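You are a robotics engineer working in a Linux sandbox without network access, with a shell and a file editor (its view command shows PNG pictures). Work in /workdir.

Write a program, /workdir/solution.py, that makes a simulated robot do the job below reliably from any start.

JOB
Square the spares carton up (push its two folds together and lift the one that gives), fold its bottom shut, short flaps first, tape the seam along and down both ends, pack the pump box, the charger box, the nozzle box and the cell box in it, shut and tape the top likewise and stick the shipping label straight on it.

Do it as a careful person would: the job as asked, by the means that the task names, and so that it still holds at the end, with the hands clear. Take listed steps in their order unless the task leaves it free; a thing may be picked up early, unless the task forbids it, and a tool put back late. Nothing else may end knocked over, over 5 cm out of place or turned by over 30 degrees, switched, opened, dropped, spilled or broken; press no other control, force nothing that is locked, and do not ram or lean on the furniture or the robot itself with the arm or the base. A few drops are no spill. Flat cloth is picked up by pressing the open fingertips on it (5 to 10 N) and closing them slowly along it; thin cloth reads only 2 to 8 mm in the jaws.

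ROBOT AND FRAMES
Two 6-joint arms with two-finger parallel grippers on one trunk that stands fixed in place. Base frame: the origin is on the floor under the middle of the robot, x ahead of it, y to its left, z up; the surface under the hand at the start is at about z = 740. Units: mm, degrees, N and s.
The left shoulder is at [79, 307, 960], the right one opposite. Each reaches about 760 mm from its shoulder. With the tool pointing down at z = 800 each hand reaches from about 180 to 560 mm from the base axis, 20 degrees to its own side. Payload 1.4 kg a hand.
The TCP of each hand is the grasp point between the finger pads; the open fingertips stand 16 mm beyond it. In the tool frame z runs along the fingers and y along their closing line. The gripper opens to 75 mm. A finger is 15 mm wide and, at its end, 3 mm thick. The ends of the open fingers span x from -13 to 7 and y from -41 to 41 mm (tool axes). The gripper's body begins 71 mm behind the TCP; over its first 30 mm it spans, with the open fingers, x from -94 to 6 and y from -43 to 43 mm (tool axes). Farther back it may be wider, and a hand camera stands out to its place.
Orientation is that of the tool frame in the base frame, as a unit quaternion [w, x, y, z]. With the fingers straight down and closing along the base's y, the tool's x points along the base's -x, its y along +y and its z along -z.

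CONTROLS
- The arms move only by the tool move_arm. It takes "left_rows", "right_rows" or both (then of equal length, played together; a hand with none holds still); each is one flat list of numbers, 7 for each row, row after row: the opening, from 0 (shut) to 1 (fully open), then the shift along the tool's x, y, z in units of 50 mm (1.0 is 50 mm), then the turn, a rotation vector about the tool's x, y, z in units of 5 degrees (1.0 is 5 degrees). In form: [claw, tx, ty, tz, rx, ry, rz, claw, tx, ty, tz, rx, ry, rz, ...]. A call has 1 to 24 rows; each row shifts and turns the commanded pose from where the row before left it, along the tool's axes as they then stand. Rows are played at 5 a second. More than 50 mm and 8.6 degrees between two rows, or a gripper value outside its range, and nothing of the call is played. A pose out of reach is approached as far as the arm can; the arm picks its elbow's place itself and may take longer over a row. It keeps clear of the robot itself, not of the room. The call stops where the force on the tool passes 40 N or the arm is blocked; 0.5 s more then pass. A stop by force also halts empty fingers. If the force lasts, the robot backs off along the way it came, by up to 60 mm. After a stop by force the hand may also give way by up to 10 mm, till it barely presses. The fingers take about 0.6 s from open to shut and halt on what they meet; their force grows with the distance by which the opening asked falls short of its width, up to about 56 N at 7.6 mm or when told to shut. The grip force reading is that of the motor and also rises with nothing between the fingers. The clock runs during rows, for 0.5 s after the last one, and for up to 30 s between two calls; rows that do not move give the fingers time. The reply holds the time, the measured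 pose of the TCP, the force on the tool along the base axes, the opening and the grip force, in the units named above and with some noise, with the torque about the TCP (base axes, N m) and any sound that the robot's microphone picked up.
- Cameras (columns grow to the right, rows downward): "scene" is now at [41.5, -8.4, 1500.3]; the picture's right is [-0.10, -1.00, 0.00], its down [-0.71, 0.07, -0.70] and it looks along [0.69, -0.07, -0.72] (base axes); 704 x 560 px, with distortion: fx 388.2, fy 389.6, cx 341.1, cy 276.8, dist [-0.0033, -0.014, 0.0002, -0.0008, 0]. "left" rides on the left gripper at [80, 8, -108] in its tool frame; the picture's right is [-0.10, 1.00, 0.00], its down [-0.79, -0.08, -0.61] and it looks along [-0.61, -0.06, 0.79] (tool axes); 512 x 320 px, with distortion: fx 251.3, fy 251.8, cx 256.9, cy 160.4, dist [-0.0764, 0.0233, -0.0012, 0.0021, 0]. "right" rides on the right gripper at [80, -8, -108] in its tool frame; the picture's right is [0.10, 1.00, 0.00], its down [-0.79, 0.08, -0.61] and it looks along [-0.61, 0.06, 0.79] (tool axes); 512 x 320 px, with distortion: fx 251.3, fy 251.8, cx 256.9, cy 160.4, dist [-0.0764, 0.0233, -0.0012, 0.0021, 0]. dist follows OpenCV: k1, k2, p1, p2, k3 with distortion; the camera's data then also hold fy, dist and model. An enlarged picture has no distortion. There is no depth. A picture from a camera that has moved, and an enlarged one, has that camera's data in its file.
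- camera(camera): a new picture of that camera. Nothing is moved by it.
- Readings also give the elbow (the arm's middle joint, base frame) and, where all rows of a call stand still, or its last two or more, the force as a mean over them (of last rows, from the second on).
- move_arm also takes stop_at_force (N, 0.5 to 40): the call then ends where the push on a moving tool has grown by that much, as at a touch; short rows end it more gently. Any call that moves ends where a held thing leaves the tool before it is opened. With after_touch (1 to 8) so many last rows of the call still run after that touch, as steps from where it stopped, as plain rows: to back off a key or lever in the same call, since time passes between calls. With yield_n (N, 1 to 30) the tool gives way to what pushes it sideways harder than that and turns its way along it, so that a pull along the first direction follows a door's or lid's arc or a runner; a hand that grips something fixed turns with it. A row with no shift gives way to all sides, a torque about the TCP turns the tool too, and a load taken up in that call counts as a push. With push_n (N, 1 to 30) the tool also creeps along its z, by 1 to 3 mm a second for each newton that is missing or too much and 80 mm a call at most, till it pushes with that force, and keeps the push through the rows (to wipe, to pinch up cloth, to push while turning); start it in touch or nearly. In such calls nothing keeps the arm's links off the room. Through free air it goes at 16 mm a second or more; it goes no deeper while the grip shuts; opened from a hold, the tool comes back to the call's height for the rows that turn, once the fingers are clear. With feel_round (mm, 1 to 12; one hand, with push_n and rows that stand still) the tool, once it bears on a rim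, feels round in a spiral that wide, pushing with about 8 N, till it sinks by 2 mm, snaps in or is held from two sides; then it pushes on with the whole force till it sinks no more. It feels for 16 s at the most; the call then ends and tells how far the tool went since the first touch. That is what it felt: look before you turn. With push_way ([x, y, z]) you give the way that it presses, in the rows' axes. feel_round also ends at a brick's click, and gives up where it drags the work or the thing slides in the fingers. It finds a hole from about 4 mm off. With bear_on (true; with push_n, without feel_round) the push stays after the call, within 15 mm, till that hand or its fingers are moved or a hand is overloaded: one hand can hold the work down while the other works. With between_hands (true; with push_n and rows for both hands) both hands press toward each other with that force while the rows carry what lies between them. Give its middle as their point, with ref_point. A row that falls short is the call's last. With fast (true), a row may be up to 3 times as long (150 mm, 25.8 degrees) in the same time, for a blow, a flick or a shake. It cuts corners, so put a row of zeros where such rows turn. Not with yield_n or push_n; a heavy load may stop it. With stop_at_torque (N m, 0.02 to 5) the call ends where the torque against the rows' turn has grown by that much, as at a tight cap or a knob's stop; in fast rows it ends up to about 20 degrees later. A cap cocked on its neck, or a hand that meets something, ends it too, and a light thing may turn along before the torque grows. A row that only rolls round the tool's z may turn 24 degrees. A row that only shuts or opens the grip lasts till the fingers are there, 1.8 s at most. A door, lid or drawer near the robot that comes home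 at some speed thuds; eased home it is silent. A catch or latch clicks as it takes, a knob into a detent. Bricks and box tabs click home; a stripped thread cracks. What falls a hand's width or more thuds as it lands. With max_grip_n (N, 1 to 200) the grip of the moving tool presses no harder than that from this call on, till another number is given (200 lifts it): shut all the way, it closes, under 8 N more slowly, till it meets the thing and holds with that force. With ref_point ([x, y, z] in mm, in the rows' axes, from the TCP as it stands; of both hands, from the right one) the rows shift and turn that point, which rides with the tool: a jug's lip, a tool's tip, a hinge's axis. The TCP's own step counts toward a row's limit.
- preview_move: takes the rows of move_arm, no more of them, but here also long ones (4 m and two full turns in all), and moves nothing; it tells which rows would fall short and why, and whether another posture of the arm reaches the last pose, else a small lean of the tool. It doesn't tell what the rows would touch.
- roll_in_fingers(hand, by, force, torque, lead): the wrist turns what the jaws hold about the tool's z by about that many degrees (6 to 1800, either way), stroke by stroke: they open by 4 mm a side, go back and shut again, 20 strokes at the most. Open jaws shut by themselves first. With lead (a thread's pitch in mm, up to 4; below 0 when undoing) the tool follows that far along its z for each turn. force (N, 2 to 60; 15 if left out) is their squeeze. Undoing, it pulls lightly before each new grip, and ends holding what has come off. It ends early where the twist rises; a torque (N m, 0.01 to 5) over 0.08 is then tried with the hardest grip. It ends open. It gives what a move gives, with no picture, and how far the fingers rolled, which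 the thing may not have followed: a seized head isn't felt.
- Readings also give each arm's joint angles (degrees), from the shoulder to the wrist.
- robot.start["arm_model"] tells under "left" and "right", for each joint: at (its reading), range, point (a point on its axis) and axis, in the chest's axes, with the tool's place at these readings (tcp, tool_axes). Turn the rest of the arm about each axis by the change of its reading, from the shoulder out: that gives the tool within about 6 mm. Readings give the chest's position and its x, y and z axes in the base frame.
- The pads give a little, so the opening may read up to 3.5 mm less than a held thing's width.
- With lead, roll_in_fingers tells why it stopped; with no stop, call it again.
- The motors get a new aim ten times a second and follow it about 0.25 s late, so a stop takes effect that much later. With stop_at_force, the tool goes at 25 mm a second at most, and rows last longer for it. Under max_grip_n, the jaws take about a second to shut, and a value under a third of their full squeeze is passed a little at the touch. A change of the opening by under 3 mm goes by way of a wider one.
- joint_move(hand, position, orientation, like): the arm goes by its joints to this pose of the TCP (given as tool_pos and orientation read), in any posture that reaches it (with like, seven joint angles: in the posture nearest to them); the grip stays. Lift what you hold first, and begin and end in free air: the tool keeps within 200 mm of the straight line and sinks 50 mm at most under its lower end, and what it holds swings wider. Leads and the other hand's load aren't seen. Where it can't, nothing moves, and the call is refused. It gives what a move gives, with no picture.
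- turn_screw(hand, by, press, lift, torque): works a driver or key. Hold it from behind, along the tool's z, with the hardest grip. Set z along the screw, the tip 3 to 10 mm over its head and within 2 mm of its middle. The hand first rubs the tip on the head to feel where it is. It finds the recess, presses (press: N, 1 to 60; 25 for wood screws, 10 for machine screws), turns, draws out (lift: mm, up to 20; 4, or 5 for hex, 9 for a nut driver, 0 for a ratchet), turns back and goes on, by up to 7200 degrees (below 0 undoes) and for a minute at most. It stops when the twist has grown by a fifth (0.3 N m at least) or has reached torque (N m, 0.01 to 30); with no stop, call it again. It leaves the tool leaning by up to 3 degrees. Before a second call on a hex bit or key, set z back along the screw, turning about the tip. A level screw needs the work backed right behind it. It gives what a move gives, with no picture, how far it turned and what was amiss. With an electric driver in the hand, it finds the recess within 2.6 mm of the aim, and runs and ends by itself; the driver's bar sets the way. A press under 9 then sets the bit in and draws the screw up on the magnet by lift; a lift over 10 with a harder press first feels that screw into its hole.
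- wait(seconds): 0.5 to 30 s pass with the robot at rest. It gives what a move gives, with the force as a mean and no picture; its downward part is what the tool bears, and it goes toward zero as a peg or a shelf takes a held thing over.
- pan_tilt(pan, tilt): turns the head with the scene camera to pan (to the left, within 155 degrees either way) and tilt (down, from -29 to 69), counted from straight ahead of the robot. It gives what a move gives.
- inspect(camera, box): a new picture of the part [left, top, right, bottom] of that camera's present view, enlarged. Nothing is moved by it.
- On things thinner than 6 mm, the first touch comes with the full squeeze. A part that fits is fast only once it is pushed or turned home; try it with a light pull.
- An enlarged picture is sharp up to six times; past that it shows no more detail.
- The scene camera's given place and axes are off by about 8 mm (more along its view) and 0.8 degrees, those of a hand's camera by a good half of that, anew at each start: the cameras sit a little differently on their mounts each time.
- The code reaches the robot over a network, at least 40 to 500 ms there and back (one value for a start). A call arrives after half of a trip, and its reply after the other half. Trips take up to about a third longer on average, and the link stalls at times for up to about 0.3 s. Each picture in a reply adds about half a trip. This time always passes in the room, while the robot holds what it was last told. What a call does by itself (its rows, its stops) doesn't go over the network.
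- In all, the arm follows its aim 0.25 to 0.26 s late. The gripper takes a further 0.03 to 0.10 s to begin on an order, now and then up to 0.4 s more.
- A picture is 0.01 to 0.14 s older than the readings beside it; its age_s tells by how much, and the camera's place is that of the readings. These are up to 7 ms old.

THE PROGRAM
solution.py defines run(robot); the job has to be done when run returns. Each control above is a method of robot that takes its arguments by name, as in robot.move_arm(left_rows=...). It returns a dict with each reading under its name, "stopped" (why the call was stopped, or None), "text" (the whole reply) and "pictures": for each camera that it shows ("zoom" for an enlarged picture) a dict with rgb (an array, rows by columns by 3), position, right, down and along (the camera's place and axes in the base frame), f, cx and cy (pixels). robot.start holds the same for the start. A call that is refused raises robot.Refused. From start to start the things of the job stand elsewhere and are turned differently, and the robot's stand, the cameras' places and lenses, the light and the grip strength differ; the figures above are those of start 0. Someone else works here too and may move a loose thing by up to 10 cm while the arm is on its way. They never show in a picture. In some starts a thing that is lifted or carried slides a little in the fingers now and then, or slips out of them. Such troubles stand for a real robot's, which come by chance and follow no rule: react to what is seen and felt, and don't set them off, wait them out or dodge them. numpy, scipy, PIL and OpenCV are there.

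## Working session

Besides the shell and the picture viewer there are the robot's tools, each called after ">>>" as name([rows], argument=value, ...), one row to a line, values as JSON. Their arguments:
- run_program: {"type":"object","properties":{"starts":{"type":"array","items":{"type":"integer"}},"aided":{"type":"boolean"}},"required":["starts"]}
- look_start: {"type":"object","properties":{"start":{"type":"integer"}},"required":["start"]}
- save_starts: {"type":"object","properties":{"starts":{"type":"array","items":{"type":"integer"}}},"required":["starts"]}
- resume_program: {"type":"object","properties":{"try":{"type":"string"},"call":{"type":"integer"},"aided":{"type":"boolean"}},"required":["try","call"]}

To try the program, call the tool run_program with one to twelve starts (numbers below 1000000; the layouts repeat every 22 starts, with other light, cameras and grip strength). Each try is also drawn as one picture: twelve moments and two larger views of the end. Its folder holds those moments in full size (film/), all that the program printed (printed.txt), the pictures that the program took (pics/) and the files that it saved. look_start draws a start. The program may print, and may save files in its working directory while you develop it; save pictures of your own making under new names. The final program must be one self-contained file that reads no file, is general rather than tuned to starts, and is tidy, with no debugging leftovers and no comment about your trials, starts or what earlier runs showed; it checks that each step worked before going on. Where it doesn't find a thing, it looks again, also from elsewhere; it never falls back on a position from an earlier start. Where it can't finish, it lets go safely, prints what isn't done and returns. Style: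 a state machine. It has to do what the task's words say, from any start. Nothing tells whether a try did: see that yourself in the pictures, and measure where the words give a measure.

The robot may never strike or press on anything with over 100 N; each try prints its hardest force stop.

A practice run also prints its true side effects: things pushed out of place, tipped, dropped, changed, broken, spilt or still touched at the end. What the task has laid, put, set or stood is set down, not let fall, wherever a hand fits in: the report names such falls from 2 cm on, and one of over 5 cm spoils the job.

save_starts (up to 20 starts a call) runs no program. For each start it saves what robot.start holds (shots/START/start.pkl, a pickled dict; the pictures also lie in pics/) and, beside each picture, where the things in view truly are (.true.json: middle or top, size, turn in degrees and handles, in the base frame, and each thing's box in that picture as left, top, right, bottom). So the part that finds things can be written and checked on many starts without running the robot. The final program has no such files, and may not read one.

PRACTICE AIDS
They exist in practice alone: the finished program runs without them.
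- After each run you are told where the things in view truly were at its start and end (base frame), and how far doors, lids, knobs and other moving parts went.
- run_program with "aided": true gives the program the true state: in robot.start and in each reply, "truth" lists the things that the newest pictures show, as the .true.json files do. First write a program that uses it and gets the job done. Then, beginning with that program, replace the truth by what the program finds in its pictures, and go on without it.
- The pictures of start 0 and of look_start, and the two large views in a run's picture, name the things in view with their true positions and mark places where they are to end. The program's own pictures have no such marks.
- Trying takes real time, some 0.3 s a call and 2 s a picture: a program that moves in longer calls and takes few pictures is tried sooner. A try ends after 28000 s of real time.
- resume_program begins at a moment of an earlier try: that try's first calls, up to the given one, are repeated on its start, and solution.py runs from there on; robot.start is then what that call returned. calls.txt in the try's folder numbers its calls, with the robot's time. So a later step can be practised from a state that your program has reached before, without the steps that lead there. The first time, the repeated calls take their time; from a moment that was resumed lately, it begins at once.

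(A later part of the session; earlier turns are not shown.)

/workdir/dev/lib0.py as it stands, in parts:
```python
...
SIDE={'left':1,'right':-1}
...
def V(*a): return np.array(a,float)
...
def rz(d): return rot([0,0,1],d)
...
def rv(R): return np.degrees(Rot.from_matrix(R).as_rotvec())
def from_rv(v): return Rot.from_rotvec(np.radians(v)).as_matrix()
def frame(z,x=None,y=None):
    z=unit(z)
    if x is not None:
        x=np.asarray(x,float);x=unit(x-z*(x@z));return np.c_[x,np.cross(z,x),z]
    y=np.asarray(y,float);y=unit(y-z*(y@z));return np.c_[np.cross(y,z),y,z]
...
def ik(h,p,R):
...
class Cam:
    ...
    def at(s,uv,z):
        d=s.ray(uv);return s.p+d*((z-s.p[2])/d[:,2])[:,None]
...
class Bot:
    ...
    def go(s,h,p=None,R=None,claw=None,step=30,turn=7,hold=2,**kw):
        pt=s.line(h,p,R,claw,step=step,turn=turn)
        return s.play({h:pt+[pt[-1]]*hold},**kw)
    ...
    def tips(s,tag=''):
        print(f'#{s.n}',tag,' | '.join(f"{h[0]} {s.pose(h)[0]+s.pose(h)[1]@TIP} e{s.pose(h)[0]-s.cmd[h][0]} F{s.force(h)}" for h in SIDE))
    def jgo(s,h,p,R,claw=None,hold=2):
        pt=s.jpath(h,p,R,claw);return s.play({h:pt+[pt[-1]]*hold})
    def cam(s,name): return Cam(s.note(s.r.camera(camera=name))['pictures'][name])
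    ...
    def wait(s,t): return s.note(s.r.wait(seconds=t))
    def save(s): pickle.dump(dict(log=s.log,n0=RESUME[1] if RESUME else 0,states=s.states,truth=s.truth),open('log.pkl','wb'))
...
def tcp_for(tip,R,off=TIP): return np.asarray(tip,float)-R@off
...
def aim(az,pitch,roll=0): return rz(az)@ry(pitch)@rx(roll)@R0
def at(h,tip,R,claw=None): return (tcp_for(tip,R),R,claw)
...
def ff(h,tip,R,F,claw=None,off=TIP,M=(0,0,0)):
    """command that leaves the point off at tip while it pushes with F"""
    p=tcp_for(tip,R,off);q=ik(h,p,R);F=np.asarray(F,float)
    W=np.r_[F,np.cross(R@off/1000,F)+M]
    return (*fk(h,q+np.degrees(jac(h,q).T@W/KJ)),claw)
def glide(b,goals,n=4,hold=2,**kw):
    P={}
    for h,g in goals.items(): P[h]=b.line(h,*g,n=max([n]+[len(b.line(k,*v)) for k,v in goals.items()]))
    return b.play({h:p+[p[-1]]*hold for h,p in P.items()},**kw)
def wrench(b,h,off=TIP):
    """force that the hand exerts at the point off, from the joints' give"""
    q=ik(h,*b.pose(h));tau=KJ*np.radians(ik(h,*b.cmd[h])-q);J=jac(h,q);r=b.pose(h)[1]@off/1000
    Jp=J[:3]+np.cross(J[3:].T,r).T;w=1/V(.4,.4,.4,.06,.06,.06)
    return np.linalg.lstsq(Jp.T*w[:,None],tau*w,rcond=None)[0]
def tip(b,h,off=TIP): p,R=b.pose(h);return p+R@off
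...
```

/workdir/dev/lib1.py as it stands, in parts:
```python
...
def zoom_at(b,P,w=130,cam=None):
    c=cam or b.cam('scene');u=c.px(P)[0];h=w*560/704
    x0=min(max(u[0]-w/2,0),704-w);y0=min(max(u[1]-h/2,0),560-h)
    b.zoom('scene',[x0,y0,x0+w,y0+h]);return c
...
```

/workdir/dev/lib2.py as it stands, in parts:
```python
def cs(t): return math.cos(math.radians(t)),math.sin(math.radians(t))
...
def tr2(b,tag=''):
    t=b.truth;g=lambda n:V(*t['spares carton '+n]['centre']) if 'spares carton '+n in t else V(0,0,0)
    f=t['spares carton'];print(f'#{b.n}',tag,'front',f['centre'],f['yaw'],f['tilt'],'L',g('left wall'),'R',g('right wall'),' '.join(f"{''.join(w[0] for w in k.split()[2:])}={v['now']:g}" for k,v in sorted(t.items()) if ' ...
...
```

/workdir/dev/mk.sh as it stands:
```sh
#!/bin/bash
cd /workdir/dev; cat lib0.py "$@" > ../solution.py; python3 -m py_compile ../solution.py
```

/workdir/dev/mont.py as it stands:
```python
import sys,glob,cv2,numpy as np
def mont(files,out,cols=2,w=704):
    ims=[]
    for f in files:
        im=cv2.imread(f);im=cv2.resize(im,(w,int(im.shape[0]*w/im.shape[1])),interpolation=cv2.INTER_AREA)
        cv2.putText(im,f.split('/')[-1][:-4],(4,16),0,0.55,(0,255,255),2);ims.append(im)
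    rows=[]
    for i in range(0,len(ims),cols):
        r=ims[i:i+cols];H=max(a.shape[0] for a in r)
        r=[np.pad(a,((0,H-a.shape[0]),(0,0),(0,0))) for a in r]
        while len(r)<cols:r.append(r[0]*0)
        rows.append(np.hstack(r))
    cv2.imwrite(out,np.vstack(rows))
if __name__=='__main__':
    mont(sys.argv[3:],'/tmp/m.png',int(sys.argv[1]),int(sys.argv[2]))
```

>>> resume_program(try="022_start18", call=66, aided=true)

```text
start 18: the program ran to its end; ended at 224 s after 23 calls; force stops 0; side effects: sp carton left is still touched; sp carton right bottom is still touched; sp carton front bottom is still touched; picture: runs/023_start18/film.png
truly, at the start (base frame, mm): spares carton middle [425.0, -50.0, 742.0], turned -90.0 degrees; pump box middle [311.0, 191.0, 757.0], turned 59.0 degrees; spares carton inside top [380.0, -50.0, 828.0], turned -90.0 degrees; charger box middle [534.0, 256.0, 757.0], turned 55.0 degrees; nozzle box middle [419.0, 256.0, 754.0], turned 120.0 degrees; cell box middle [472.0, 149.0, 751.0], turned -112.0 degrees; shipping label middle [665.0, 160.0, 815.0], turned -90.0 degrees; spares carton front bottom flap middle [331.0, -50.0, 742.0], turned to 0.0 degrees (shut 90.0, open 0.0); spares carton left bottom flap middle [335.0, -15.0, 749.0], turned to 0.0 degrees (shut 90.0, open 0.0); spares carton back bottom flap middle [331.0, -220.0, 752.0], turned to 0.0 degrees (shut 90.0, open 0.0); spares carton left wall middle [425.0, -15.0, 749.0], turned to 2.0 degrees (shut 90.0, open 0.0); spares carton back wall middle [425.0, -220.0, 752.0], turned to 178.0 degrees (shut 90.0, open 0.0); spares carton front top flap middle [519.0, -50.0, 742.0], turned to 0.0 degrees (shut 90.0, open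 0.0); spares carton left top flap middle [515.0, -15.0, 749.0], turned to 0.0 degrees (shut 90.0, open 0.0); spares carton back top flap middle [519.0, -220.0, 752.0], turned to 0.0 degrees (shut 90.0, open 0.0); folded teal t-shirt middle [307.0, 496.0, 769.0], turned -89.0 degrees
truly, at the end (base frame, mm): spares carton middle [359.0, -144.0, 886.0], turned -58.0 degrees; pump box middle [311.0, 191.0, 757.0], turned 59.0 degrees; spares carton inside top [433.0, -94.0, 927.0], turned -58.0 degrees; charger box middle [534.0, 256.0, 757.0], turned 55.0 degrees; nozzle box middle [419.0, 256.0, 754.0], turned 120.0 degrees; cell box middle [472.0, 149.0, 751.0], turned -112.0 degrees; shipping label middle [665.0, 160.0, 815.0], turned -90.0 degrees; spares carton left wall middle [382.0, -31.0, 875.0], turned to 63.5 degrees (shut 90.0, open 0.0); spares carton left bottom flap middle [381.0, -23.0, 965.0], turned to 1.2 degrees (shut 90.0, open 0.0); spares carton right bottom flap middle [508.0, -229.0, 987.0], turned to 0.4 degrees (shut 90.0, open 0.0); spares carton front bottom flap middle [359.0, -134.0, 980.0], turned to 0.6 degrees (shut 90.0, open 0.0); spares carton left top flap middle [383.0, -41.0, 786.0], turned to 0.8 degrees (shut 90.0, open 0.0); spares carton right wall middle [509.0, -238.0, 897.0], turned to 63.5 degrees (shut 90.0, open 0.0); spares carton back bottom flap middle [532.0, -116.0, 980.0], turned to -1.1 degrees (shut 90.0, open 0.0); spares carton back wall middle [532.0, -126.0, 886.0], turned to 116.5 degrees (shut 90.0, open 0.0); spares carton front top flap middle [361.0, -153.0, 793.0], turned to 0.7 degrees (shut 90.0, open 0.0)
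truly, parts that move: spares carton front bottom flap turns from 90 (shut) to 0 (open) degrees: 0 at the start, 0 to 0.9 on the way, 0.6 at the end; spares carton left bottom flap turns from 90 (shut) to 0 (open) degrees: 0 at the start, 0 to 1.3 on the way, 1.2 at the end; spares carton back bottom flap turns from 90 (shut) to 0 (open) degrees: 0 at the start, -1.2 to 0 on the way, -1.1 at the end; spares carton left wall turns from 90 (shut) to 0 (open) degrees: 2 at the start, 2 to 90.7 on the way, 63.5 at the end; spares carton back wall turns from 90 (shut) to 0 (open) degrees: 178 at the start, 89.3 to 178 on the way, 116.5 at the end; spares carton front top flap turns from 90 (shut) to 0 (open) degrees: 0 at the start, -2.7 to 0.9 on the way, 0.7 at the end; spares carton left top flap turns from 90 (shut) to 0 (open) degrees: 0 at the start, 0 to 0.9 on the way, 0.8 at the end; spares carton back top flap turns from 90 (shut) to 0 (open) degrees: 0 at the start, 0 to 0.7 on the way, 0.5 at the end
sync t185.5 l p [407.6   8.9 873.8] e [ 0.  -0.5 -0.1] [-0.1 -0.1  0.1] F [ 2.  -0.5  0. ] w 48.6 
#69  l [393.5 -25.7 906. ] e[-1.4  1.3  1. ] F[-1.1  0.6  1. ] | r [ 400.3 -301.1  870.2] e[ 0.4  1.  -1.7] F[-1.7  1.  -0.6]
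[ 427.2 -280.8  983.7] [-0.2 -0.2  0.7]#73 0 front [319.0, -151.0, 876.0] -85.0 90 L [395. -29. 876.] R [ 417. -272.  876.] bw=95.3 lw=84.7 rw=84.7
[ 428.2 -276.4  982.6] [-0.3  0.4  1. ]#74 8 front [320.0, -149.0, 876.0] -84.0 90 L [395. -28. 876.] R [ 418. -270.  876.] bw=95.3 lw=84.7 rbf=2.4 rw=84.7
[ 429.9 -270.3  982.1] [-0.5  0.9  0.9]#75 16 front [333.0, -148.0, 876.0] -78.0 90 L [395. -27. 876.] R [ 445. -266.  876.] bw=101.8 lw=78.3 rbf=4.2 rw=78.2
[ 429.2 -260.8  980.6] [-0.4  0.9  0.8]#76 24 front [350.0, -143.0, 876.0] -70.0 90 L [395. -27. 876.] R [ 479. -256.  876.] bw=110.3 lw=69.7 rbf=4 rw=69.7
[ 428.5 -250.5  977.7] [-0.2  0.5  0.7]#77 32 front [362.0, -138.0, 876.0] -63.0 90 L [395. -27. 876.] R [ 502. -246.  876.] bw=116.5 lw=63.5 rbf=3.9 rw=63.5
[ 429.9 -245.9  970.1] [-0.1  2.1  0.2]#78 45 front [365.0, -136.0, 876.0] -62.0 90 L [395. -27. 876.] R [ 509. -243.  876.] bw=118.3 lw=61.7 rbf=5.3 rw=61.7
[ 432.2 -236.7  960.3] [-0.1  2.8 -0.4]#79 60 front [367.0, -131.0, 876.0] -60.0 90 L [394. -27. 876.] R [ 514. -238.  876.] bw=122.4 lw=57.6 rw=57.6
[ 438.6 -228.3  955.6] [ 0.4  3.3 -3.2]#80 75 front [370.0, -125.0, 876.0] -57.0 90 L [392. -27. 876.] R [ 521. -233.  876.] bw=127 lw=53 rw=53
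[ 437.6 -226.9  939.2] [-0.4  1.8 -2.1]#81 90 front [369.0, -123.0, 876.0] -57.0 90 L [390. -28. 876.] R [ 520. -233.  876.] bw=128.6 lw=51.4 rw=51.4
[ 438.6 -225.3  931. ] [ 1.1  2.5 -4.5]#82 105 front [369.0, -122.0, 876.0] -57.0 90 L [390. -27. 876.] R [ 522. -232.  876.] bw=129.3 lw=50.7 rw=50.7
[ 440.6 -224.8  930. ] [ 3.8  3.1 -9.5]#83 120 front [370.0, -121.0, 876.0] -56.0 90 L [390. -27. 876.] R [ 523. -231.  876.] bw=130 ftf=-2.5 lw=50 rw=50
[ 441.1 -225.3  929. ] [  6.3   3.7 -13.7]#84 135 front [370.0, -121.0, 876.0] -56.0 90 L [390. -27. 876.] R [ 523. -230.  876.] bw=130 ftf=-2.6 lw=50 rw=50
[ 441.3 -225.7  928.5] [  7.3   3.5 -15.8]#86 145 front [370.0, -121.0, 876.0] -56.0 90 L [390. -27. 876.] R [ 523. -230.  876.] bw=130.1 ftf=-2.7 lw=50 rw=49.9
#88  front [359.0, -144.0, 886.0] -58.0 93 L [382. -31. 875.] R [ 509. -238.  897.] bw=116.5 lw=63.5 rw=63.5
```

```bash
cd /workdir; python3 dev/mont.py 2 640 $(ls runs/023_start18/pics/*.png | tail -n 2)
```

```text
(no output)
```

View /tmp/m.png

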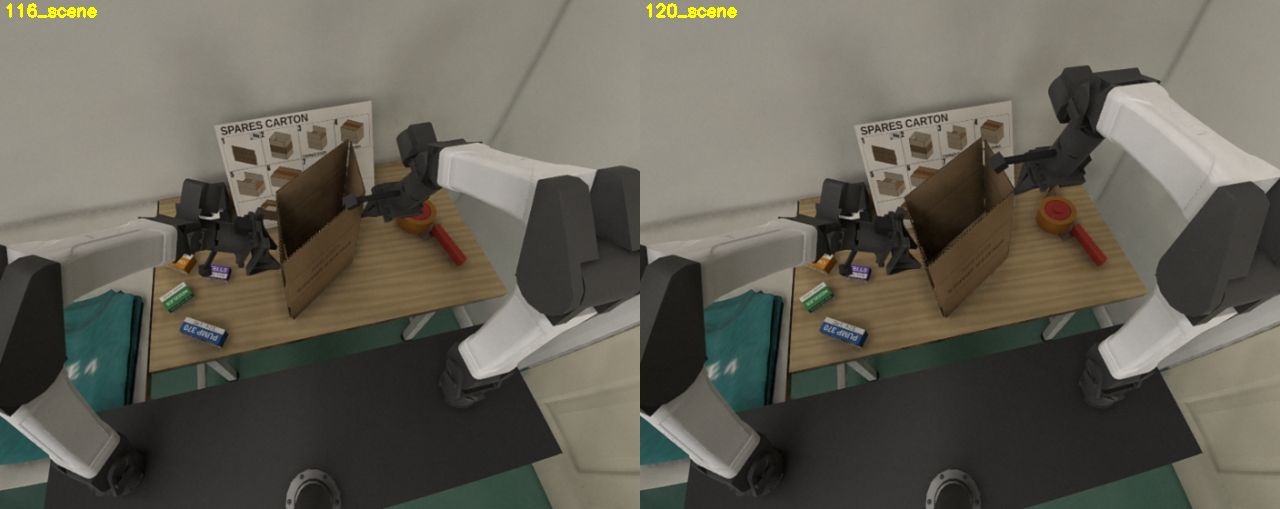

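```bash
cd /workdir/dev; cat > e6.py <<'EOF'
RESUME=('022_start18',61)
def run(robot):
    b=Bot(robot)
    for k in range(3): b.wait(4);b.tips();tr2(b)
    C=V(400,-150,876)
    RR=aim(60,35,50)
    glide(b,{h:(b.cmd[h][0]-V(0,0,15),b.cmd[h][1],b.claw[h]) for h in SIDE})
    glide(b,{h:(b.cmd[h][0]+V(0,60*SIDE[h],0),b.cmd[h][1],b.claw[h]) for h in SIDE})
    b.go('right',b.cmd['right'][0]+V(0,0,100))
    for R in (aim(0,85,0),aim(0,50,0),aim(0,50,60)):
        b.jgo('right',*at('right',[300,-400,800],R,0))
        for N in (8,):
            glide(b,{'right':ff('right',[330,-400,741],R,V(0,0,-N),0)})
            for f in (0,1,2,3,4,6,8,10):
                glide(b,{'right':ff('right',[330,-400,741],R,V(0,-f,-N),0)},n=2);print(f,tip(b,'right'),wrench(b,'right'))
        b.go('right',*at('right',[330,-400,800],R,0))
    b.save()
EOF
./mk.sh lib1.py lib2.py e6.py
```

```text
(no output)
```

>>> resume_program(try="022_start18", call=61, aided=true)

```text
start 18: the program ran to its end; ended at 234 s after 39 calls; force stops 0; side effects: none; picture: runs/024_start18/film.png
truly, at the start (base frame, mm): spares carton middle [425.0, -50.0, 742.0], turned -90.0 degrees; pump box middle [311.0, 191.0, 757.0], turned 59.0 degrees; spares carton inside top [380.0, -50.0, 828.0], turned -90.0 degrees; charger box middle [534.0, 256.0, 757.0], turned 55.0 degrees; nozzle box middle [419.0, 256.0, 754.0], turned 120.0 degrees; cell box middle [472.0, 149.0, 751.0], turned -112.0 degrees; shipping label middle [665.0, 160.0, 815.0], turned -90.0 degrees; spares carton front bottom flap middle [331.0, -50.0, 742.0], turned to 0.0 degrees (shut 90.0, open 0.0); spares carton left bottom flap middle [335.0, -15.0, 749.0], turned to 0.0 degrees (shut 90.0,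 open 0.0); spares carton back bottom flap middle [331.0, -220.0, 752.0], turned to 0.0 degrees (shut 90.0, open 0.0); spares carton left wall middle [425.0, -15.0, 749.0], turned to 2.0 degrees (shut 90.0, open 0.0); spares carton back wall middle [425.0, -220.0, 752.0], turned to 178.0 degrees (shut 90.0, open 0.0); spares carton front top flap middle [519.0, -50.0, 742.0], turned to 0.0 degrees (shut 90.0, open 0.0); spares carton left top flap middle [515.0, -15.0, 749.0], turned to 0.0 degrees (shut 90.0, open 0.0); spares carton back top flap middle [519.0, -220.0, 752.0], turned to 0.0 degrees (shut 90.0, open 0.0); folded teal t-shirt middle [307.0, 496.0, 769.0], turned -89.0 degrees
truly, at the end (base frame, mm): spares carton middle [344.0, -147.0, 876.0], turned -67.0 degrees; pump box middle [311.0, 191.0, 757.0], turned 59.0 degrees; spares carton inside top [424.0, -113.0, 921.0], turned -67.0 degrees; charger box middle [534.0, 256.0, 757.0], turned 55.0 degrees; nozzle box middle [419.0, 256.0, 754.0], turned 120.0 degrees; cell box middle [472.0, 149.0, 751.0], turned -112.0 degrees; shipping label middle [665.0, 160.0, 815.0], turned -90.0 degrees; spares carton left wall middle [383.0, -41.0, 876.0], turned to 61.7 degrees (shut 90.0, open 0.0); spares carton left bottom flap middle [383.0, -42.0, 966.0], turned to 1.1 degrees (shut 90.0, open 0.0); spares carton left top flap middle [383.0, -42.0, 787.0], turned to 0.9 degrees (shut 90.0, open 0.0); spares carton front bottom flap middle [345.0, -147.0, 970.0], turned to 0.9 degrees (shut 90.0, open 0.0); spares carton right top flap middle [478.0, -266.0, 787.0], turned to -0.0 degrees (shut 90.0, open 0.0); spares carton back wall middle [517.0, -160.0, 876.0], turned to 118.3 degrees (shut 90.0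, open 0.0); spares carton front top flap middle [345.0, -147.0, 783.0], turned to 0.8 degrees (shut 90.0, open 0.0); spares carton back bottom flap middle [518.0, -160.0, 970.0], turned to -1.1 degrees (shut 90.0, open 0.0); red tape gun middle [494.0, -456.0, 769.0], turned 10.0 degrees
truly, parts that move: spares carton front bottom flap turns from 90 (shut) to 0 (open) degrees: 0 at the start, 0 to 0.9 on the way, 0.9 at the end; spares carton left bottom flap turns from 90 (shut) to 0 (open) degrees: 0 at the start, 0 to 1.3 on the way, 1.1 at the end; spares carton back bottom flap turns from 90 (shut) to 0 (open) degrees: 0 at the start, -1.1 to 0 on the way, -1.1 at the end; spares carton left wall turns from 90 (shut) to 0 (open) degrees: 2 at the start, 2 to 90.7 on the way, 61.7 at the end; spares carton back wall turns from 90 (shut) to 0 (open) degrees: 178 at the start, 89.3 to 178 on the way, 118.3 at the end; spares carton front top flap turns from 90 (shut) to 0 (open) degrees: 0 at the start, 0 to 0.9 on the way, 0.8 at the end; spares carton left top flap turns from 90 (shut) to 0 (open) degrees: 0 at the start, 0 to 0.9 on the way, 0.9 at the end; spares carton back top flap turns from 90 (shut) to 0 (open) degrees: 0 at the start, 0 to 0.7 on the way, 0.7 at the end
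 0. 0.]
  !! ["right hand out of reach, approached as far as the arm can: row 1 (row 1: the arm would meet the robot's body; short by 23.0 mm and 4.0 degrees)"]
8 [ 311.1 -400.6  795.5] [0. 0. 0.]
  !! ["right hand out of reach, approached as far as the arm can: row 1 (row 1: the arm would meet the robot's body; short by 24.0 mm and 5.0 degrees)"]
10 [ 311.1 -400.6  795.4] [0. 0. 0.]
  !! ["right hand out of reach, approached as far as the arm can: row 1 (row 1: the arm would meet the robot's body; short by 8.0 mm and 5.0 degrees)"]
  !! ["right hand out of reach, approached as far as the arm can: row 1 (row 1: the arm would meet the robot's body; short by 3.0 mm and 6.0 degrees)"]
  !! ["right hand out of reach, approached as far as the arm can: row 1 (row 1: the arm would meet the robot's body; short by 8.0 mm and 7.0 degrees)"]
  !! ["right hand out of reach, approached as far as the arm can: row 1 (row 1: the arm would meet the robot's body; short by 8.0 mm and 7.0 degrees)"]
0 [ 311.6 -400.7  795.7] [0. 0. 0.]
  !! ["right hand out of reach, approached as far as the arm can: row 1 (row 1: the arm would meet the robot's body; short by 8.0 mm and 7.0 degrees)"]
1 [ 311.6 -400.7  795.7] [0. 0. 0.]
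  !! ["right hand out of reach, approached as far as the arm can: row 1 (row 1: the arm would meet the robot's body; short by 8.0 mm and 7.0 degrees)"]
2 [ 311.5 -400.7  795.7] [0. 0. 0.]
  !! ["right hand out of reach, approached as far as the arm can: row 1 (row 1: the arm would meet the robot's body; short by 8.0 mm and 7.0 degrees)"]
3 [ 311.5 -400.7  795.7] [0. 0. 0.]
  !! ["right hand out of reach, approached as far as the arm can: row 1 (row 1: the arm would meet the robot's body; short by 8.0 mm and 7.0 degrees)"]
4 [ 311.5 -400.7  795.7] [0. 0. 0.]
  !! ["right hand out of reach, approached as far as the arm can: row 1 (row 1: the arm would meet the robot's body; short by 8.0 mm and 7.0 degrees)"]
6 [ 311.5 -400.7  795.7] [0. 0. 0.]
  !! ["right hand out of reach, approached as far as the arm can: row 1 (row 1: the arm would meet the robot's body; short by 9.0 mm and 7.0 degrees)"]
8 [ 311.5 -400.7  795.7] [0. 0. 0.]
  !! ["right hand out of reach, approached as far as the arm can: row 1 (row 1: the arm would meet the robot's body; short by 9.0 mm and 7.0 degrees)"]
10 [ 311.5 -400.7  795.7] [0. 0. 0.]
  !! ["right hand out of reach, approached as far as the arm can: row 1 (row 1: the arm would meet the robot's body; short by 2.0 mm and 6.0 degrees)"]
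```

```bash
cd /workdir; head -30 runs/024_start18/printed.txt | cut -c1-190
```

```text
#62  l [393.9 -34.3 910.7] e[  1.2  10.  -20.5] F[-3.5  7.9 -0.9] | r [ 412.8 -278.6  917.1] e[ 21.1 -30.2 -11.8] F[ 2.6 -8.6 -0.9]
#62  front [321.0, -155.0, 878.0] -83.0 72 L [389. -34. 908.] R [ 417. -276.  903.] bw=95.9 lw=84.1 rw=84.1
#63  l [394.  -34.3 910.8] e[  1.3  10.  -20.4] F[-3.1  8.5  0.2] | r [ 411.9 -278.6  916.6] e[ 20.3 -30.2 -12.2] F[ 1.6 -8.  -0.8]
#63  front [320.0, -155.0, 878.0] -83.0 72 L [389. -34. 908.] R [ 417. -276.  902.] bw=95.7 lw=84.3 rw=84.3
#64  l [394.2 -34.3 910.9] e[  1.5  10.  -20.3] F[-2.6  8.2  0.7] | r [ 411.8 -278.6  916.5] e[ 20.2 -30.2 -12.3] F[ 1.1 -7.8 -0.8]
#64  front [320.0, -155.0, 878.0] -84.0 72 L [390. -34. 908.] R [ 417. -276.  902.] bw=95.7 lw=84.4 rw=84.3
0 [ 319.4 -395.4  739. ] [ 0.6 -0.2 -6.8]
1 [ 319.1 -396.5  739. ] [ 0.9 -1.1 -7.3]
2 [ 319.1 -397.6  739. ] [ 1.  -1.9 -7.2]
3 [ 319.2 -397.9  739. ] [ 1.  -2.9 -7.2]
4 [ 319.3 -398.2  738.9] [ 1.  -3.7 -7.1]
6 [ 319.5 -400.2  739. ] [ 1.1 -5.4 -7.1]
8 [ 320.7 -408.4  739. ] [ 1.2 -5.8 -6.5]
10 [ 335.9 -442.3  740.5] [ 0.2 -1.4 -1.8]
  !! ["right hand out of reach, approached as far as the arm can: row 8 (row 8: the arm would meet the robot's body; short by 5.0 mm and 4.0 degrees)"]
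  !! ["right hand out of reach, approached as far as the arm can: row 1 (row 1: the arm would meet the robot's body; short by 20.0 mm and 1.0 degrees)"]
  !! ["right hand out of reach, approached as far as the arm can: row 1 (row 1: the arm would meet the robot's body; short by 26.0 mm and 1.0 degrees)"]
0 [ 311.2 -400.6  795.5] [0. 0. 0.]
  !! ["right hand out of reach, approached as far as the arm can: row 1 (row 1: the arm would meet the robot's body; short by 26.0 mm and 1.0 degrees)"]
1 [ 311.2 -400.6  795.5] [0. 0. 0.]
  !! ["right hand out of reach, approached as far as the arm can: row 1 (row 1: the arm would meet the robot's body; short by 25.0 mm and 1.0 degrees)"]
2 [ 311.2 -400.6  795.5] [0. 0. 0.]
  !! ["right hand out of reach, approached as far as the arm can: row 1 (row 1: the arm would meet the robot's body; short by 24.0 mm and 2.0 degrees)"]
3 [ 311.2 -400.6  795.5] [0. 0. 0.]
  !! ["right hand out of reach, approached as far as the arm can: row 1 (row 1: the arm would meet the robot's body; short by 24.0 mm and 2.0 degrees)"]
4 [ 311.2 -400.6  795.5] [0. 0. 0.]
  !! ["right hand out of reach, approached as far as the arm can: row 1 (row 1: the arm would meet the robot's body; short by 23.0 mm and 3.0 degrees)"]
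6 [ 311.1 -400.6  795.5] [0. 0. 0.]
  !! ["right hand out of reach, approached as far as the arm can: row 1 (row 1: the arm would meet the robot's body; short by 23.0 mm and 4.0 degrees)"]
8 [ 311.1 -400.6  795.5] [0. 0. 0.]
```

```bash
cd /workdir/dev; cat >> lib2.py <<'EOF'
def blend(A,B,t): return from_rv(rv(B@A.T)*min(1,max(0,t)))@A
EOF
cat > e6.py <<'EOF'
RESUME=('023_start18',69)
def run(robot):
    b=Bot(robot)
    H=V(422,-273,923);R0_=frame([0.3,0.65,-0.7],x=[0,1,0]);R1=frame([0.3,0.0,-0.94],x=[0,1,0])
    R0_=frame([0.3,0.75,-0.6],x=[0,1,0])
    R=lambda phi:blend(R0_,R1,(phi-20)/90)
    print(ik('right',tcp_for(H,R0_),R0_))
    def on(phi,r=62,off=8): c,s=cs(phi);return H+V(0,r*s-off*c,r*c+off*s)
    b.go('right',b.cmd['right'][0]+V(0,-30,100));b.jgo('right',*at('right',on(0,off=30),R(0),0))
    for phi in (0,8,16,24,32,45,60,75,90,105,120,135,145):
        glide(b,{'right':at('right',on(phi,r=62 if phi<80 else 52),R(phi),0)},n=3);print(tip(b,'right'),wrench(b,'right'),end='');tr2(b,phi)
        if phi in(16,135): c=b.cam('scene');zoom_at(b,H,160,c)
    b.go('right',*at('right',H+V(0,40,100),R(145),0));b.wait(3);tr2(b)
    b.cam('scene')
    b.save()
EOF
./mk.sh lib1.py lib2.py e6.py
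```

```text
(no output)
```

>>> resume_program(try="023_start18", call=69, aided=true)

```text
start 18: the program ran to its end; ended at 222 s after 22 calls; force stops 0; side effects: none; picture: runs/025_start18/film.png
truly, at the start (base frame, mm): spares carton middle [425.0, -50.0, 742.0], turned -90.0 degrees; pump box middle [311.0, 191.0, 757.0], turned 59.0 degrees; spares carton inside top [380.0, -50.0, 828.0], turned -90.0 degrees; charger box middle [534.0, 256.0, 757.0], turned 55.0 degrees; nozzle box middle [419.0, 256.0, 754.0], turned 120.0 degrees; cell box middle [472.0, 149.0, 751.0], turned -112.0 degrees; shipping label middle [665.0, 160.0, 815.0], turned -90.0 degrees; spares carton front bottom flap middle [331.0, -50.0, 742.0], turned to 0.0 degrees (shut 90.0, open 0.0); spares carton left bottom flap middle [335.0, -15.0, 749.0], turned to 0.0 degrees (shut 90.0, open 0.0); spares carton back bottom flap middle [331.0, -220.0, 752.0], turned to 0.0 degrees (shut 90.0, open 0.0); spares carton left wall middle [425.0, -15.0, 749.0], turned to 2.0 degrees (shut 90.0, open 0.0); spares carton back wall middle [425.0, -220.0, 752.0], turned to 178.0 degrees (shut 90.0, open 0.0); spares carton front top flap middle [519.0, -50.0, 742.0], turned to 0.0 degrees (shut 90.0, open 0.0); spares carton left top flap middle [515.0, -15.0, 749.0], turned to 0.0 degrees (shut 90.0, open 0.0); spares carton back top flap middle [519.0, -220.0, 752.0], turned to 0.0 degrees (shut 90.0, open 0.0); folded teal t-shirt middle [307.0, 496.0, 769.0], turned -89.0 degrees
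truly, at the end (base frame, mm): spares carton middle [332.0, -163.0, 876.0], turned -85.0 degrees; pump box middle [311.0, 191.0, 757.0], turned 59.0 degrees; spares carton inside top [419.0, -155.0, 921.0], turned -85.0 degrees; charger box middle [534.0, 256.0, 757.0], turned 55.0 degrees; nozzle box middle [419.0, 256.0, 754.0], turned 120.0 degrees; cell box middle [472.0, 149.0, 751.0], turned -112.0 degrees; shipping label middle [665.0, 160.0, 815.0], turned -90.0 degrees; spares carton left wall middle [408.0, -36.0, 876.0], turned to 88.4 degrees (shut 90.0, open 0.0); spares carton left bottom flap middle [408.0, -37.0, 966.0], turned to 1.2 degrees (shut 90.0, open 0.0); spares carton right bottom flap middle [428.0, -240.0, 943.0], turned to 62.7 degrees (shut 90.0, open 0.0); spares carton front bottom flap middle [333.0, -163.0, 970.0], turned to 0.9 degrees (shut 90.0, open 0.0); spares carton left top flap middle [408.0, -36.0, 787.0], turned to 0.9 degrees (shut 90.0, open 0.0); spares carton back bottom flap middle [507.0, -151.0, 970.0], turned to -1.4 degrees (shut 90.0, open 0.0); spares carton right wall middle [431.0, -278.0, 876.0], turned to 88.4 degrees (shut 90.0, open 0.0); spares carton back wall middle [506.0, -151.0, 876.0], turned to 91.6 degrees (shut 90.0, open 0.0); spares carton front top flap middle [334.0, -163.0, 783.0], turned to 2.3 degrees (shut 90.0, open 0.0)
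truly, parts that move: spares carton front bottom flap turns from 90 (shut) to 0 (open) degrees: 0 at the start, 0 to 0.9 on the way, 0.9 at the end; spares carton left bottom flap turns from 90 (shut) to 0 (open) degrees: 0 at the start, 0 to 1.2 on the way, 1.2 at the end; spares carton back bottom flap turns from 90 (shut) to 0 (open) degrees: 0 at the start, -9.3 to 0 on the way, -1.4 at the end; spares carton left wall turns from 90 (shut) to 0 (open) degrees: 2 at the start, 2 to 88.4 on the way, 88.4 at the end; spares carton back wall turns from 90 (shut) to 0 (open) degrees: 178 at the start, 91.6 to 178 on the way, 91.6 at the end; spares carton front top flap turns from 90 (shut) to 0 (open) degrees: 0 at the start, 0 to 2.3 on the way, 2.3 at the end; spares carton left top flap turns from 90 (shut) to 0 (open) degrees: 0 at the start, 0 to 0.9 on the way, 0.9 at the end; spares carton back top flap turns from 90 (shut) to 0 (open) degrees: 0 at the start, 0 to 0 on the way, 0 at the end
[-23.1  25.  107.7  49.1  36.6  53.9]
[ 423.8 -281.7  983.3] [-0.4 -0.3  0.3]#72 0 front [319.0, -151.0, 876.0] -85.0 90 L [395. -30. 876.] R [ 416. -273.  876.] bw=95.3 lw=84.7 rw=84.7
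[ 425.  -275.5  984.1] [ 0.1  0.7 -0.2]#73 8 front [319.0, -149.0, 877.0] -85.0 90 L [395. -28. 876.] R [ 417. -270.  877.] bw=95.4 lw=84.6 rbf=4.5 rw=84.6
[ 427.5 -269.2  983.7] [-0.8  1.5 -0.5]#74 16 front [321.0, -149.0, 877.0] -84.0 90 L [395. -27. 876.] R [ 420. -270.  877.] bw=95.9 lw=84.1 rbf=9.3 rw=84.1
[ 430.5 -264.3  984. ] [-1.1  2.9 -1.2]#77 24 front [322.0, -149.0, 877.0] -83.0 90 L [395. -27. 876.] R [ 423. -269.  877.] bw=96.6 lw=83.4 rbf=13.1 rw=83.4
[ 433.5 -257.2  983.3] [-1.5  3.1 -1.4]#78 32 front [324.0, -148.0, 877.0] -82.0 90 L [395. -27. 876.] R [ 426. -268.  878.] bw=97.3 lw=82.7 rbf=18.8 rw=82.7
[ 436.2 -246.8  979.4] [-1.   3.6 -2.5]#79 45 front [325.0, -148.0, 877.0] -82.0 90 L [395. -26. 876.] R [ 429. -268.  877.] bbf=-1.9 bw=97.8 lw=82.2 rbf=29 rw=82.2
[ 437.4 -235.2  972.9] [ 0.3  4.2 -3.9]#80 60 front [326.0, -148.0, 876.0] -81.0 90 L [395. -26. 876.] R [ 431. -267.  876.] bbf=-4.3 bw=98 lw=82 rbf=41.1 rw=82
[ 440.3 -226.3  966.4] [ 1.1  4.5 -6.1]#81 75 front [328.0, -147.0, 876.0] -81.0 90 L [396. -25. 876.] R [ 434. -266.  876.] bbf=-7.2 bw=98.4 lw=81.6 rbf=50.6 rw=81.6
[ 443.4 -223.   961.1] [ 2.2  2.8 -8.5]#82 90 front [331.0, -147.0, 876.0] -81.0 90 L [399. -25. 876.] R [ 437. -266.  876.] bbf=-9.3 bw=98.3 lw=81.7 rbf=56.5 rw=81.7
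[ 452.7 -219.7  956.6] [  2.3   2.3 -10.1]#83 105 front [342.0, -149.0, 876.0] -81.0 90 L [409. -25. 876.] R [ 448. -266.  876.] bbf=-9.1 bw=97.1 lw=82.9 rbf=61 rw=82.9
[ 445.7 -216.9  924.7] [-0.6 -0.5 -3.8]#84 120 front [341.0, -159.0, 876.0] -82.0 90 L [411. -29. 876.] R [ 445. -270.  876.] bw=91.9 lw=88.1 rbf=95.5 rw=88.1
[ 445.8 -220.6  914.6] [-0.3 -0.5 -4.4]#85 135 front [341.0, -159.0, 876.0] -82.0 90 L [410. -29. 876.] R [ 445. -270.  876.] bw=91.9 lw=88.1 rbf=107.9 rw=88.1
[ 445.7 -224.2  907. ] [-0.6 -1.1 -3.9]#88 145 front [341.0, -159.0, 876.0] -82.0 90 L [410. -29. 876.] R [ 444. -270.  876.] bw=91.9 lw=88.1 rbf=118.3 rw=88.1
#90  front [332.0, -163.0, 876.0] -85.0 90 L [408. -36. 876.] R [ 431. -278.  876.] bw=91.6 ftf=2.3 lw=88.4 rbf=62.7 rw=88.4
```

```bash
cd /workdir; python3 dev/mont.py 3 600 $(ls runs/025_start18/pics/*.png | tail -n 5)
```

```text
(no output)
```

View /tmp/m.png

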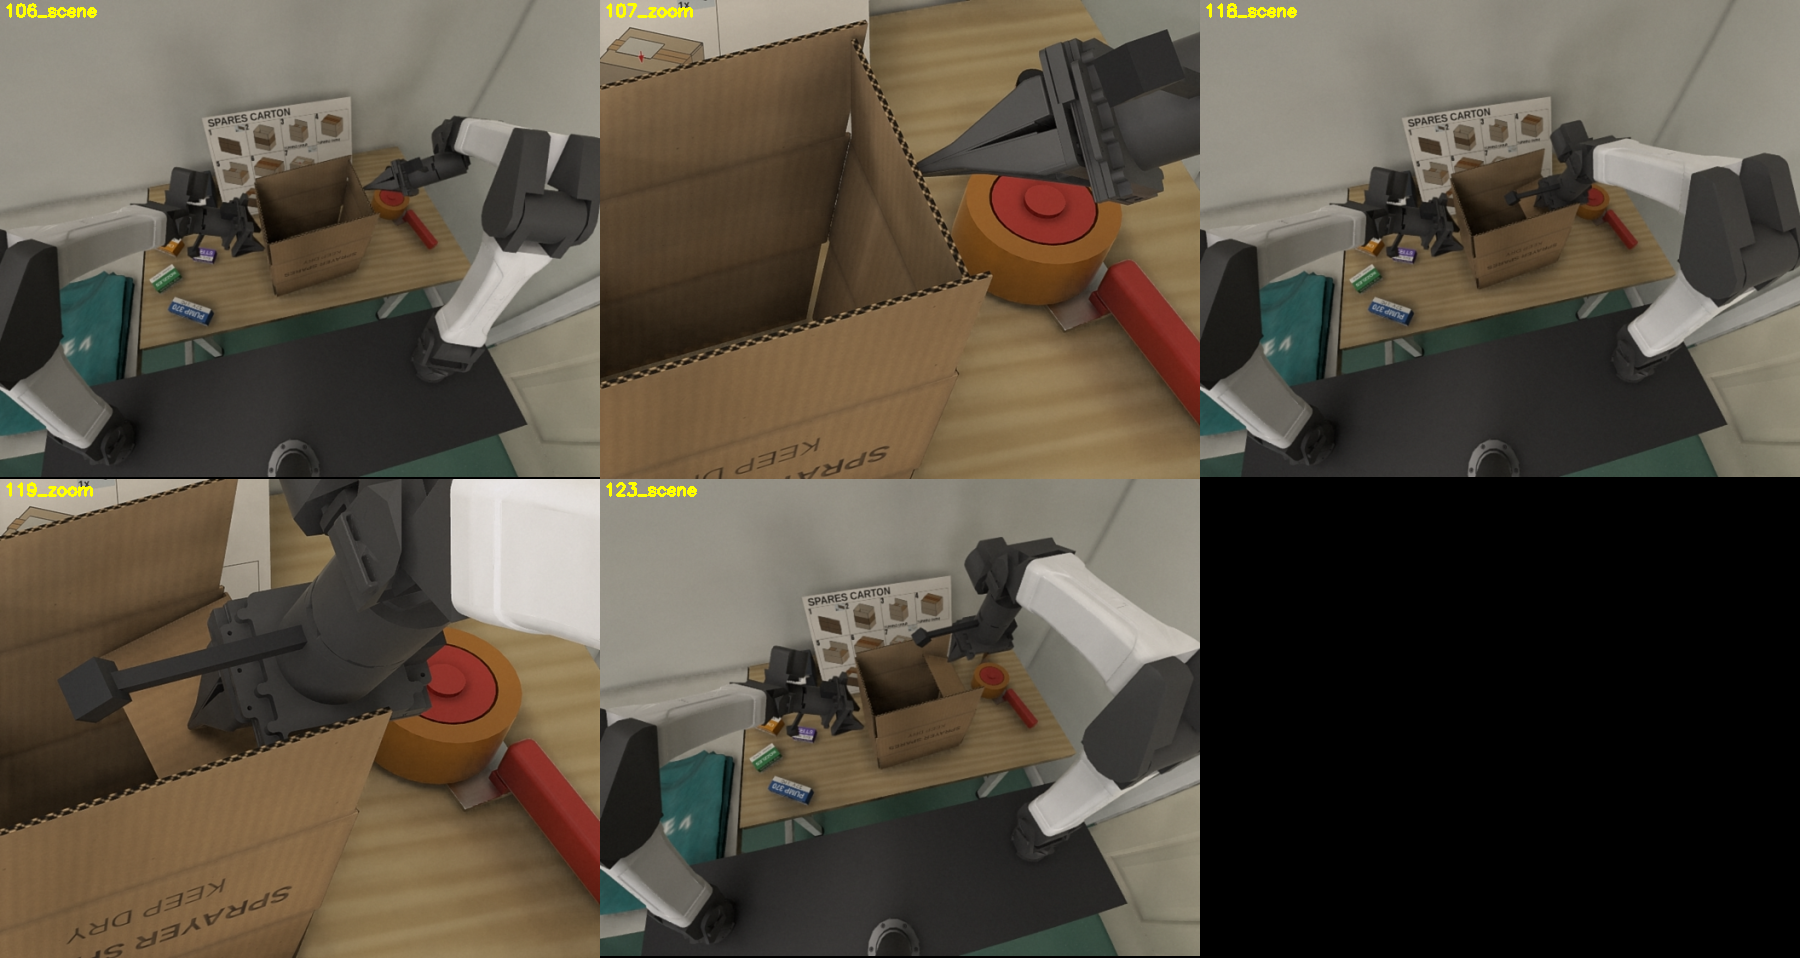

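```bash
cd /workdir/dev
cat >> lib2.py <<'EOF'
UP=V(0,0,1)
def fold(b,h,H,d,Rf,steps,M,rf=lambda phi:60,offf=lambda phi:7,claw=0,show=True):
    for phi in steps:
        c,s=cs(phi);u=d*s+UP*c;n=d*c-UP*s;r=rf(phi)
        F=n*M/r*1000*min(1,max(0,phi)/25)
        glide(b,{h:ff(h,H+u*r-n*offf(phi),Rf(phi),F,claw)},n=3,hold=1)
        if show: print(tip(b,h),wrench(b,h),end='');tr2(b,phi)
EOF
cat > e7.py <<'EOF'
RESUME=('025_start18',90)
def run(robot):
    b=Bot(robot)
    Y=rz(4);ex,ey=Y[:,0],Y[:,1];C=V(419,-157,923)
    R1=frame([0.2,0.0,-0.94],x=[0,1,0])
    fold(b,'right',C-ey*121+ex*12,ey,lambda p:R1,(60,90,120,135,145),0.22,lambda p:55);b.wait(5);tr2(b)
    b.go('right',*at('right',C-ey*90+UP*90,R1,0));tr2(b)
    RS=aim(60,35,50)
    b.jgo('right',*at('right',C-ey*170+UP*40,RS,0));b.go('right',*at('right',C-ey*150-UP*20,RS,0));b.go('right',*at('right',C-ey*124-UP*20,RS,0),step=8)
    A=frame([0.3,-0.75,-0.6],x=[0,-1,0]);B=frame([0.25,-0.05,-0.94],x=[0,-1,0])
    b.go('left',b.cmd['left'][0]+V(0,40,90));b.jgo('left',*at('left',C+ey*155+UP*62,A,0))
    fold(b,'left',C+ey*121+ex*8,-ey,lambda p:blend(A,B,(p-20)/90),(0,15,30,45,60,75,90,105,120,135,145),0.22,lambda p:62 if p<80 else 55);b.wait(5);tr2(b)
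    b.go('left',*at('left',C+ey*90+UP*120,B,0));b.wait(3);b.cam('scene');tr2(b)
    b.save()
EOF
./mk.sh lib1.py lib2.py e7.py
```

```text
(no output)
```

>>> resume_program(try="025_start18", call=90, aided=true)

```text
start 18: the program ran to its end; ended at 276 s after 29 calls; force stops 0; side effects: sp carton right is still touched; sp carton left bottom is still touched; sp carton right bottom is still touched; picture: runs/026_start18/film.png
truly, at the start (base frame, mm): spares carton middle [425.0, -50.0, 742.0], turned -90.0 degrees; pump box middle [311.0, 191.0, 757.0], turned 59.0 degrees; spares carton inside top [380.0, -50.0, 828.0], turned -90.0 degrees; charger box middle [534.0, 256.0, 757.0], turned 55.0 degrees; nozzle box middle [419.0, 256.0, 754.0], turned 120.0 degrees; cell box middle [472.0, 149.0, 751.0], turned -112.0 degrees; shipping label middle [665.0, 160.0, 815.0], turned -90.0 degrees; spares carton front bottom flap middle [331.0, -50.0, 742.0], turned to 0.0 degrees (shut 90.0, open 0.0); spares carton left bottom flap middle [335.0, -15.0, 749.0], turned to 0.0 degrees (shut 90.0, open 0.0); spares carton back bottom flap middle [331.0, -220.0, 752.0], turned to 0.0 degrees (shut 90.0, open 0.0); spares carton left wall middle [425.0, -15.0, 749.0], turned to 2.0 degrees (shut 90.0, open 0.0); spares carton back wall middle [425.0, -220.0, 752.0], turned to 178.0 degrees (shut 90.0, open 0.0); spares carton front top flap middle [519.0, -50.0, 742.0], turned to 0.0 degrees (shut 90.0, open 0.0); spares carton left top flap middle [515.0, -15.0, 749.0], turned to 0.0 degrees (shut 90.0, open 0.0); spares carton back top flap middle [519.0, -220.0, 752.0], turned to 0.0 degrees (shut 90.0, open 0.0); folded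 teal t-shirt middle [307.0, 496.0, 769.0], turned -89.0 degrees
truly, at the end (base frame, mm): spares carton middle [347.0, -161.0, 876.0], turned -85.0 degrees; pump box middle [311.0, 191.0, 757.0], turned 59.0 degrees; spares carton inside top [434.0, -153.0, 921.0], turned -85.0 degrees; charger box middle [534.0, 256.0, 757.0], turned 55.0 degrees; nozzle box middle [419.0, 256.0, 754.0], turned 120.0 degrees; cell box middle [472.0, 149.0, 751.0], turned -112.0 degrees; spares carton left bottom flap middle [424.0, -58.0, 959.0], turned to 32.9 degrees (shut 90.0, open 0.0); spares carton right bottom flap middle [442.0, -235.0, 928.0], turned to 82.9 degrees (shut 90.0, open 0.0); spares carton right wall middle [445.0, -277.0, 876.0], turned to 87.9 degrees (shut 90.0, open 0.0); spares carton left wall middle [423.0, -35.0, 876.0], turned to 87.9 degrees (shut 90.0, open 0.0); spares carton front bottom flap middle [348.0, -161.0, 970.0], turned to 0.9 degrees (shut 90.0, open 0.0); spares carton back bottom flap middle [522.0, -151.0, 970.0], turned to -1.3 degrees (shut 90.0, open 0.0); spares carton right top flap middle [445.0, -277.0, 786.0], turned to -0.0 degrees (shut 90.0, open 0.0); spares carton back wall middle [521.0, -151.0, 876.0], turned to 92.1 degrees (shut 90.0, open 0.0); spares carton left top flap middle [423.0, -35.0, 786.0], turned to 0.8 degrees (shut 90.0, open 0.0); spares carton front top flap middle [345.0, -161.0, 783.0], turned to -2.3 degrees (shut 90.0, open 0.0)
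truly, parts that move: spares carton front bottom flap turns from 90 (shut) to 0 (open) degrees: 0 at the start, 0 to 0.9 on the way, 0.9 at the end; spares carton left bottom flap turns from 90 (shut) to 0 (open) degrees: 0 at the start, 0 to 34 on the way, 32.9 at the end; spares carton back bottom flap turns from 90 (shut) to 0 (open) degrees: 0 at the start, -9.3 to 0 on the way, -1.3 at the end; spares carton left wall turns from 90 (shut) to 0 (open) degrees: 2 at the start, 2 to 88.4 on the way, 87.9 at the end; spares carton back wall turns from 90 (shut) to 0 (open) degrees: 178 at the start, 91.6 to 178 on the way, 92.1 at the end; spares carton front top flap turns from 90 (shut) to 0 (open) degrees: 0 at the start, -2.4 to 2.3 on the way, -2.3 at the end; spares carton left top flap turns from 90 (shut) to 0 (open) degrees: 0 at the start, 0 to 0.9 on the way, 0.8 at the end; spares carton back top flap turns from 90 (shut) to 0 (open) degrees: 0 at the start, 0 to 0 on the way, 0 at the end
 10.0 mm and 3.0 degrees)']
[420.6 -51.5 979.7] [0. 0. 0.]#110 75 front [347.0, -161.0, 876.0] -85.0 90 L [423. -35. 876.] R [ 445. -278.  876.] bw=92.1 ftf=-2.4 lbf=18.3 lw=87.9 rbf=83 rw=87.9
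  !! margin left -12.9 [407.3 -75.8 920.4]
  !! ['left hand out of reach, approached as far as the arm can: row 1 (row 1: joint 6 at its end (1 is at the shoulder); short by 9.0 mm and 3.0 degrees)']
[422.  -54.8 976.1] [0. 0. 0.]#111 90 front [347.0, -161.0, 876.0] -85.0 90 L [423. -35. 876.] R [ 445. -278.  876.] bw=92.1 ftf=-2.4 lbf=22.6 lw=87.9 rbf=83 rw=87.9
  !! margin left -16.2 [408.4 -73.3 907.3]
  !! ['left hand out of reach, approached as far as the arm can: row 1 (row 1: joint 6 at its end (1 is at the shoulder); short by 8.0 mm and 3.0 degrees)']
[423.6 -56.4 972.6] [0. 0. 0.]#112 105 front [347.0, -161.0, 876.0] -85.0 90 L [423. -35. 876.] R [ 445. -278.  876.] bw=92.1 ftf=-2.4 lbf=25.6 lw=87.9 rbf=83 rw=87.9
  !! margin left -17.0 [408.6 -65.1 894.4]
  !! ['left hand out of reach, approached as far as the arm can: row 1 (row 1: joint 6 at its end (1 is at the shoulder); short by 8.0 mm and 4.0 degrees)']
[425.  -57.  968.2] [0. 0. 0.]#113 120 front [347.0, -161.0, 876.0] -85.0 90 L [423. -35. 876.] R [ 445. -277.  876.] bw=92.1 ftf=-2.4 lbf=28.8 lw=87.9 rbf=83 rw=87.9
  !! margin left -16.5 [408.5 -53.7 883.2]
  !! ['left hand out of reach, approached as far as the arm can: row 1 (row 1: joint 6 at its end (1 is at the shoulder); short by 8.0 mm and 3.0 degrees)']
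[426.4 -56.6 962.7] [0. 0. 0.]#114 135 front [347.0, -161.0, 876.0] -85.0 90 L [423. -35. 876.] R [ 445. -277.  876.] bw=92.1 ftf=-2.4 lbf=31.9 lw=87.9 rbf=83 rw=87.9
  !! margin left -16.0 [408.7 -45.5 877.7]
  !! ['left hand out of reach, approached as far as the arm can: row 1 (row 1: joint 6 at its end (1 is at the shoulder); short by 9.0 mm and 3.0 degrees)']
[427.5 -55.4 958.3] [0. 0. 0.]#115 145 front [347.0, -161.0, 876.0] -85.0 90 L [423. -35. 876.] R [ 445. -277.  876.] bw=92.1 ftf=-2.4 lbf=34 lw=87.9 rbf=83 rw=87.9
#116  front [347.0, -161.0, 876.0] -85.0 90 L [423. -35. 876.] R [ 445. -277.  876.] bw=92.1 ftf=-2.4 lbf=34 lw=87.9 rbf=82.9 rw=87.9
  !! margin left -99.0 [ 408.6  -67.4 1058.5]
  !! ['left hand out of reach, approached as far as the arm can: row 1 (row 1: joint 6 at its end (1 is at the shoulder); short by 19.0 mm and 6.0 degrees)']
#119  front [347.0, -161.0, 876.0] -85.0 90 L [423. -35. 876.] R [ 445. -277.  876.] bw=92.1 ftf=-2.3 lbf=32.9 lw=87.9 rbf=82.9 rw=87.9
```

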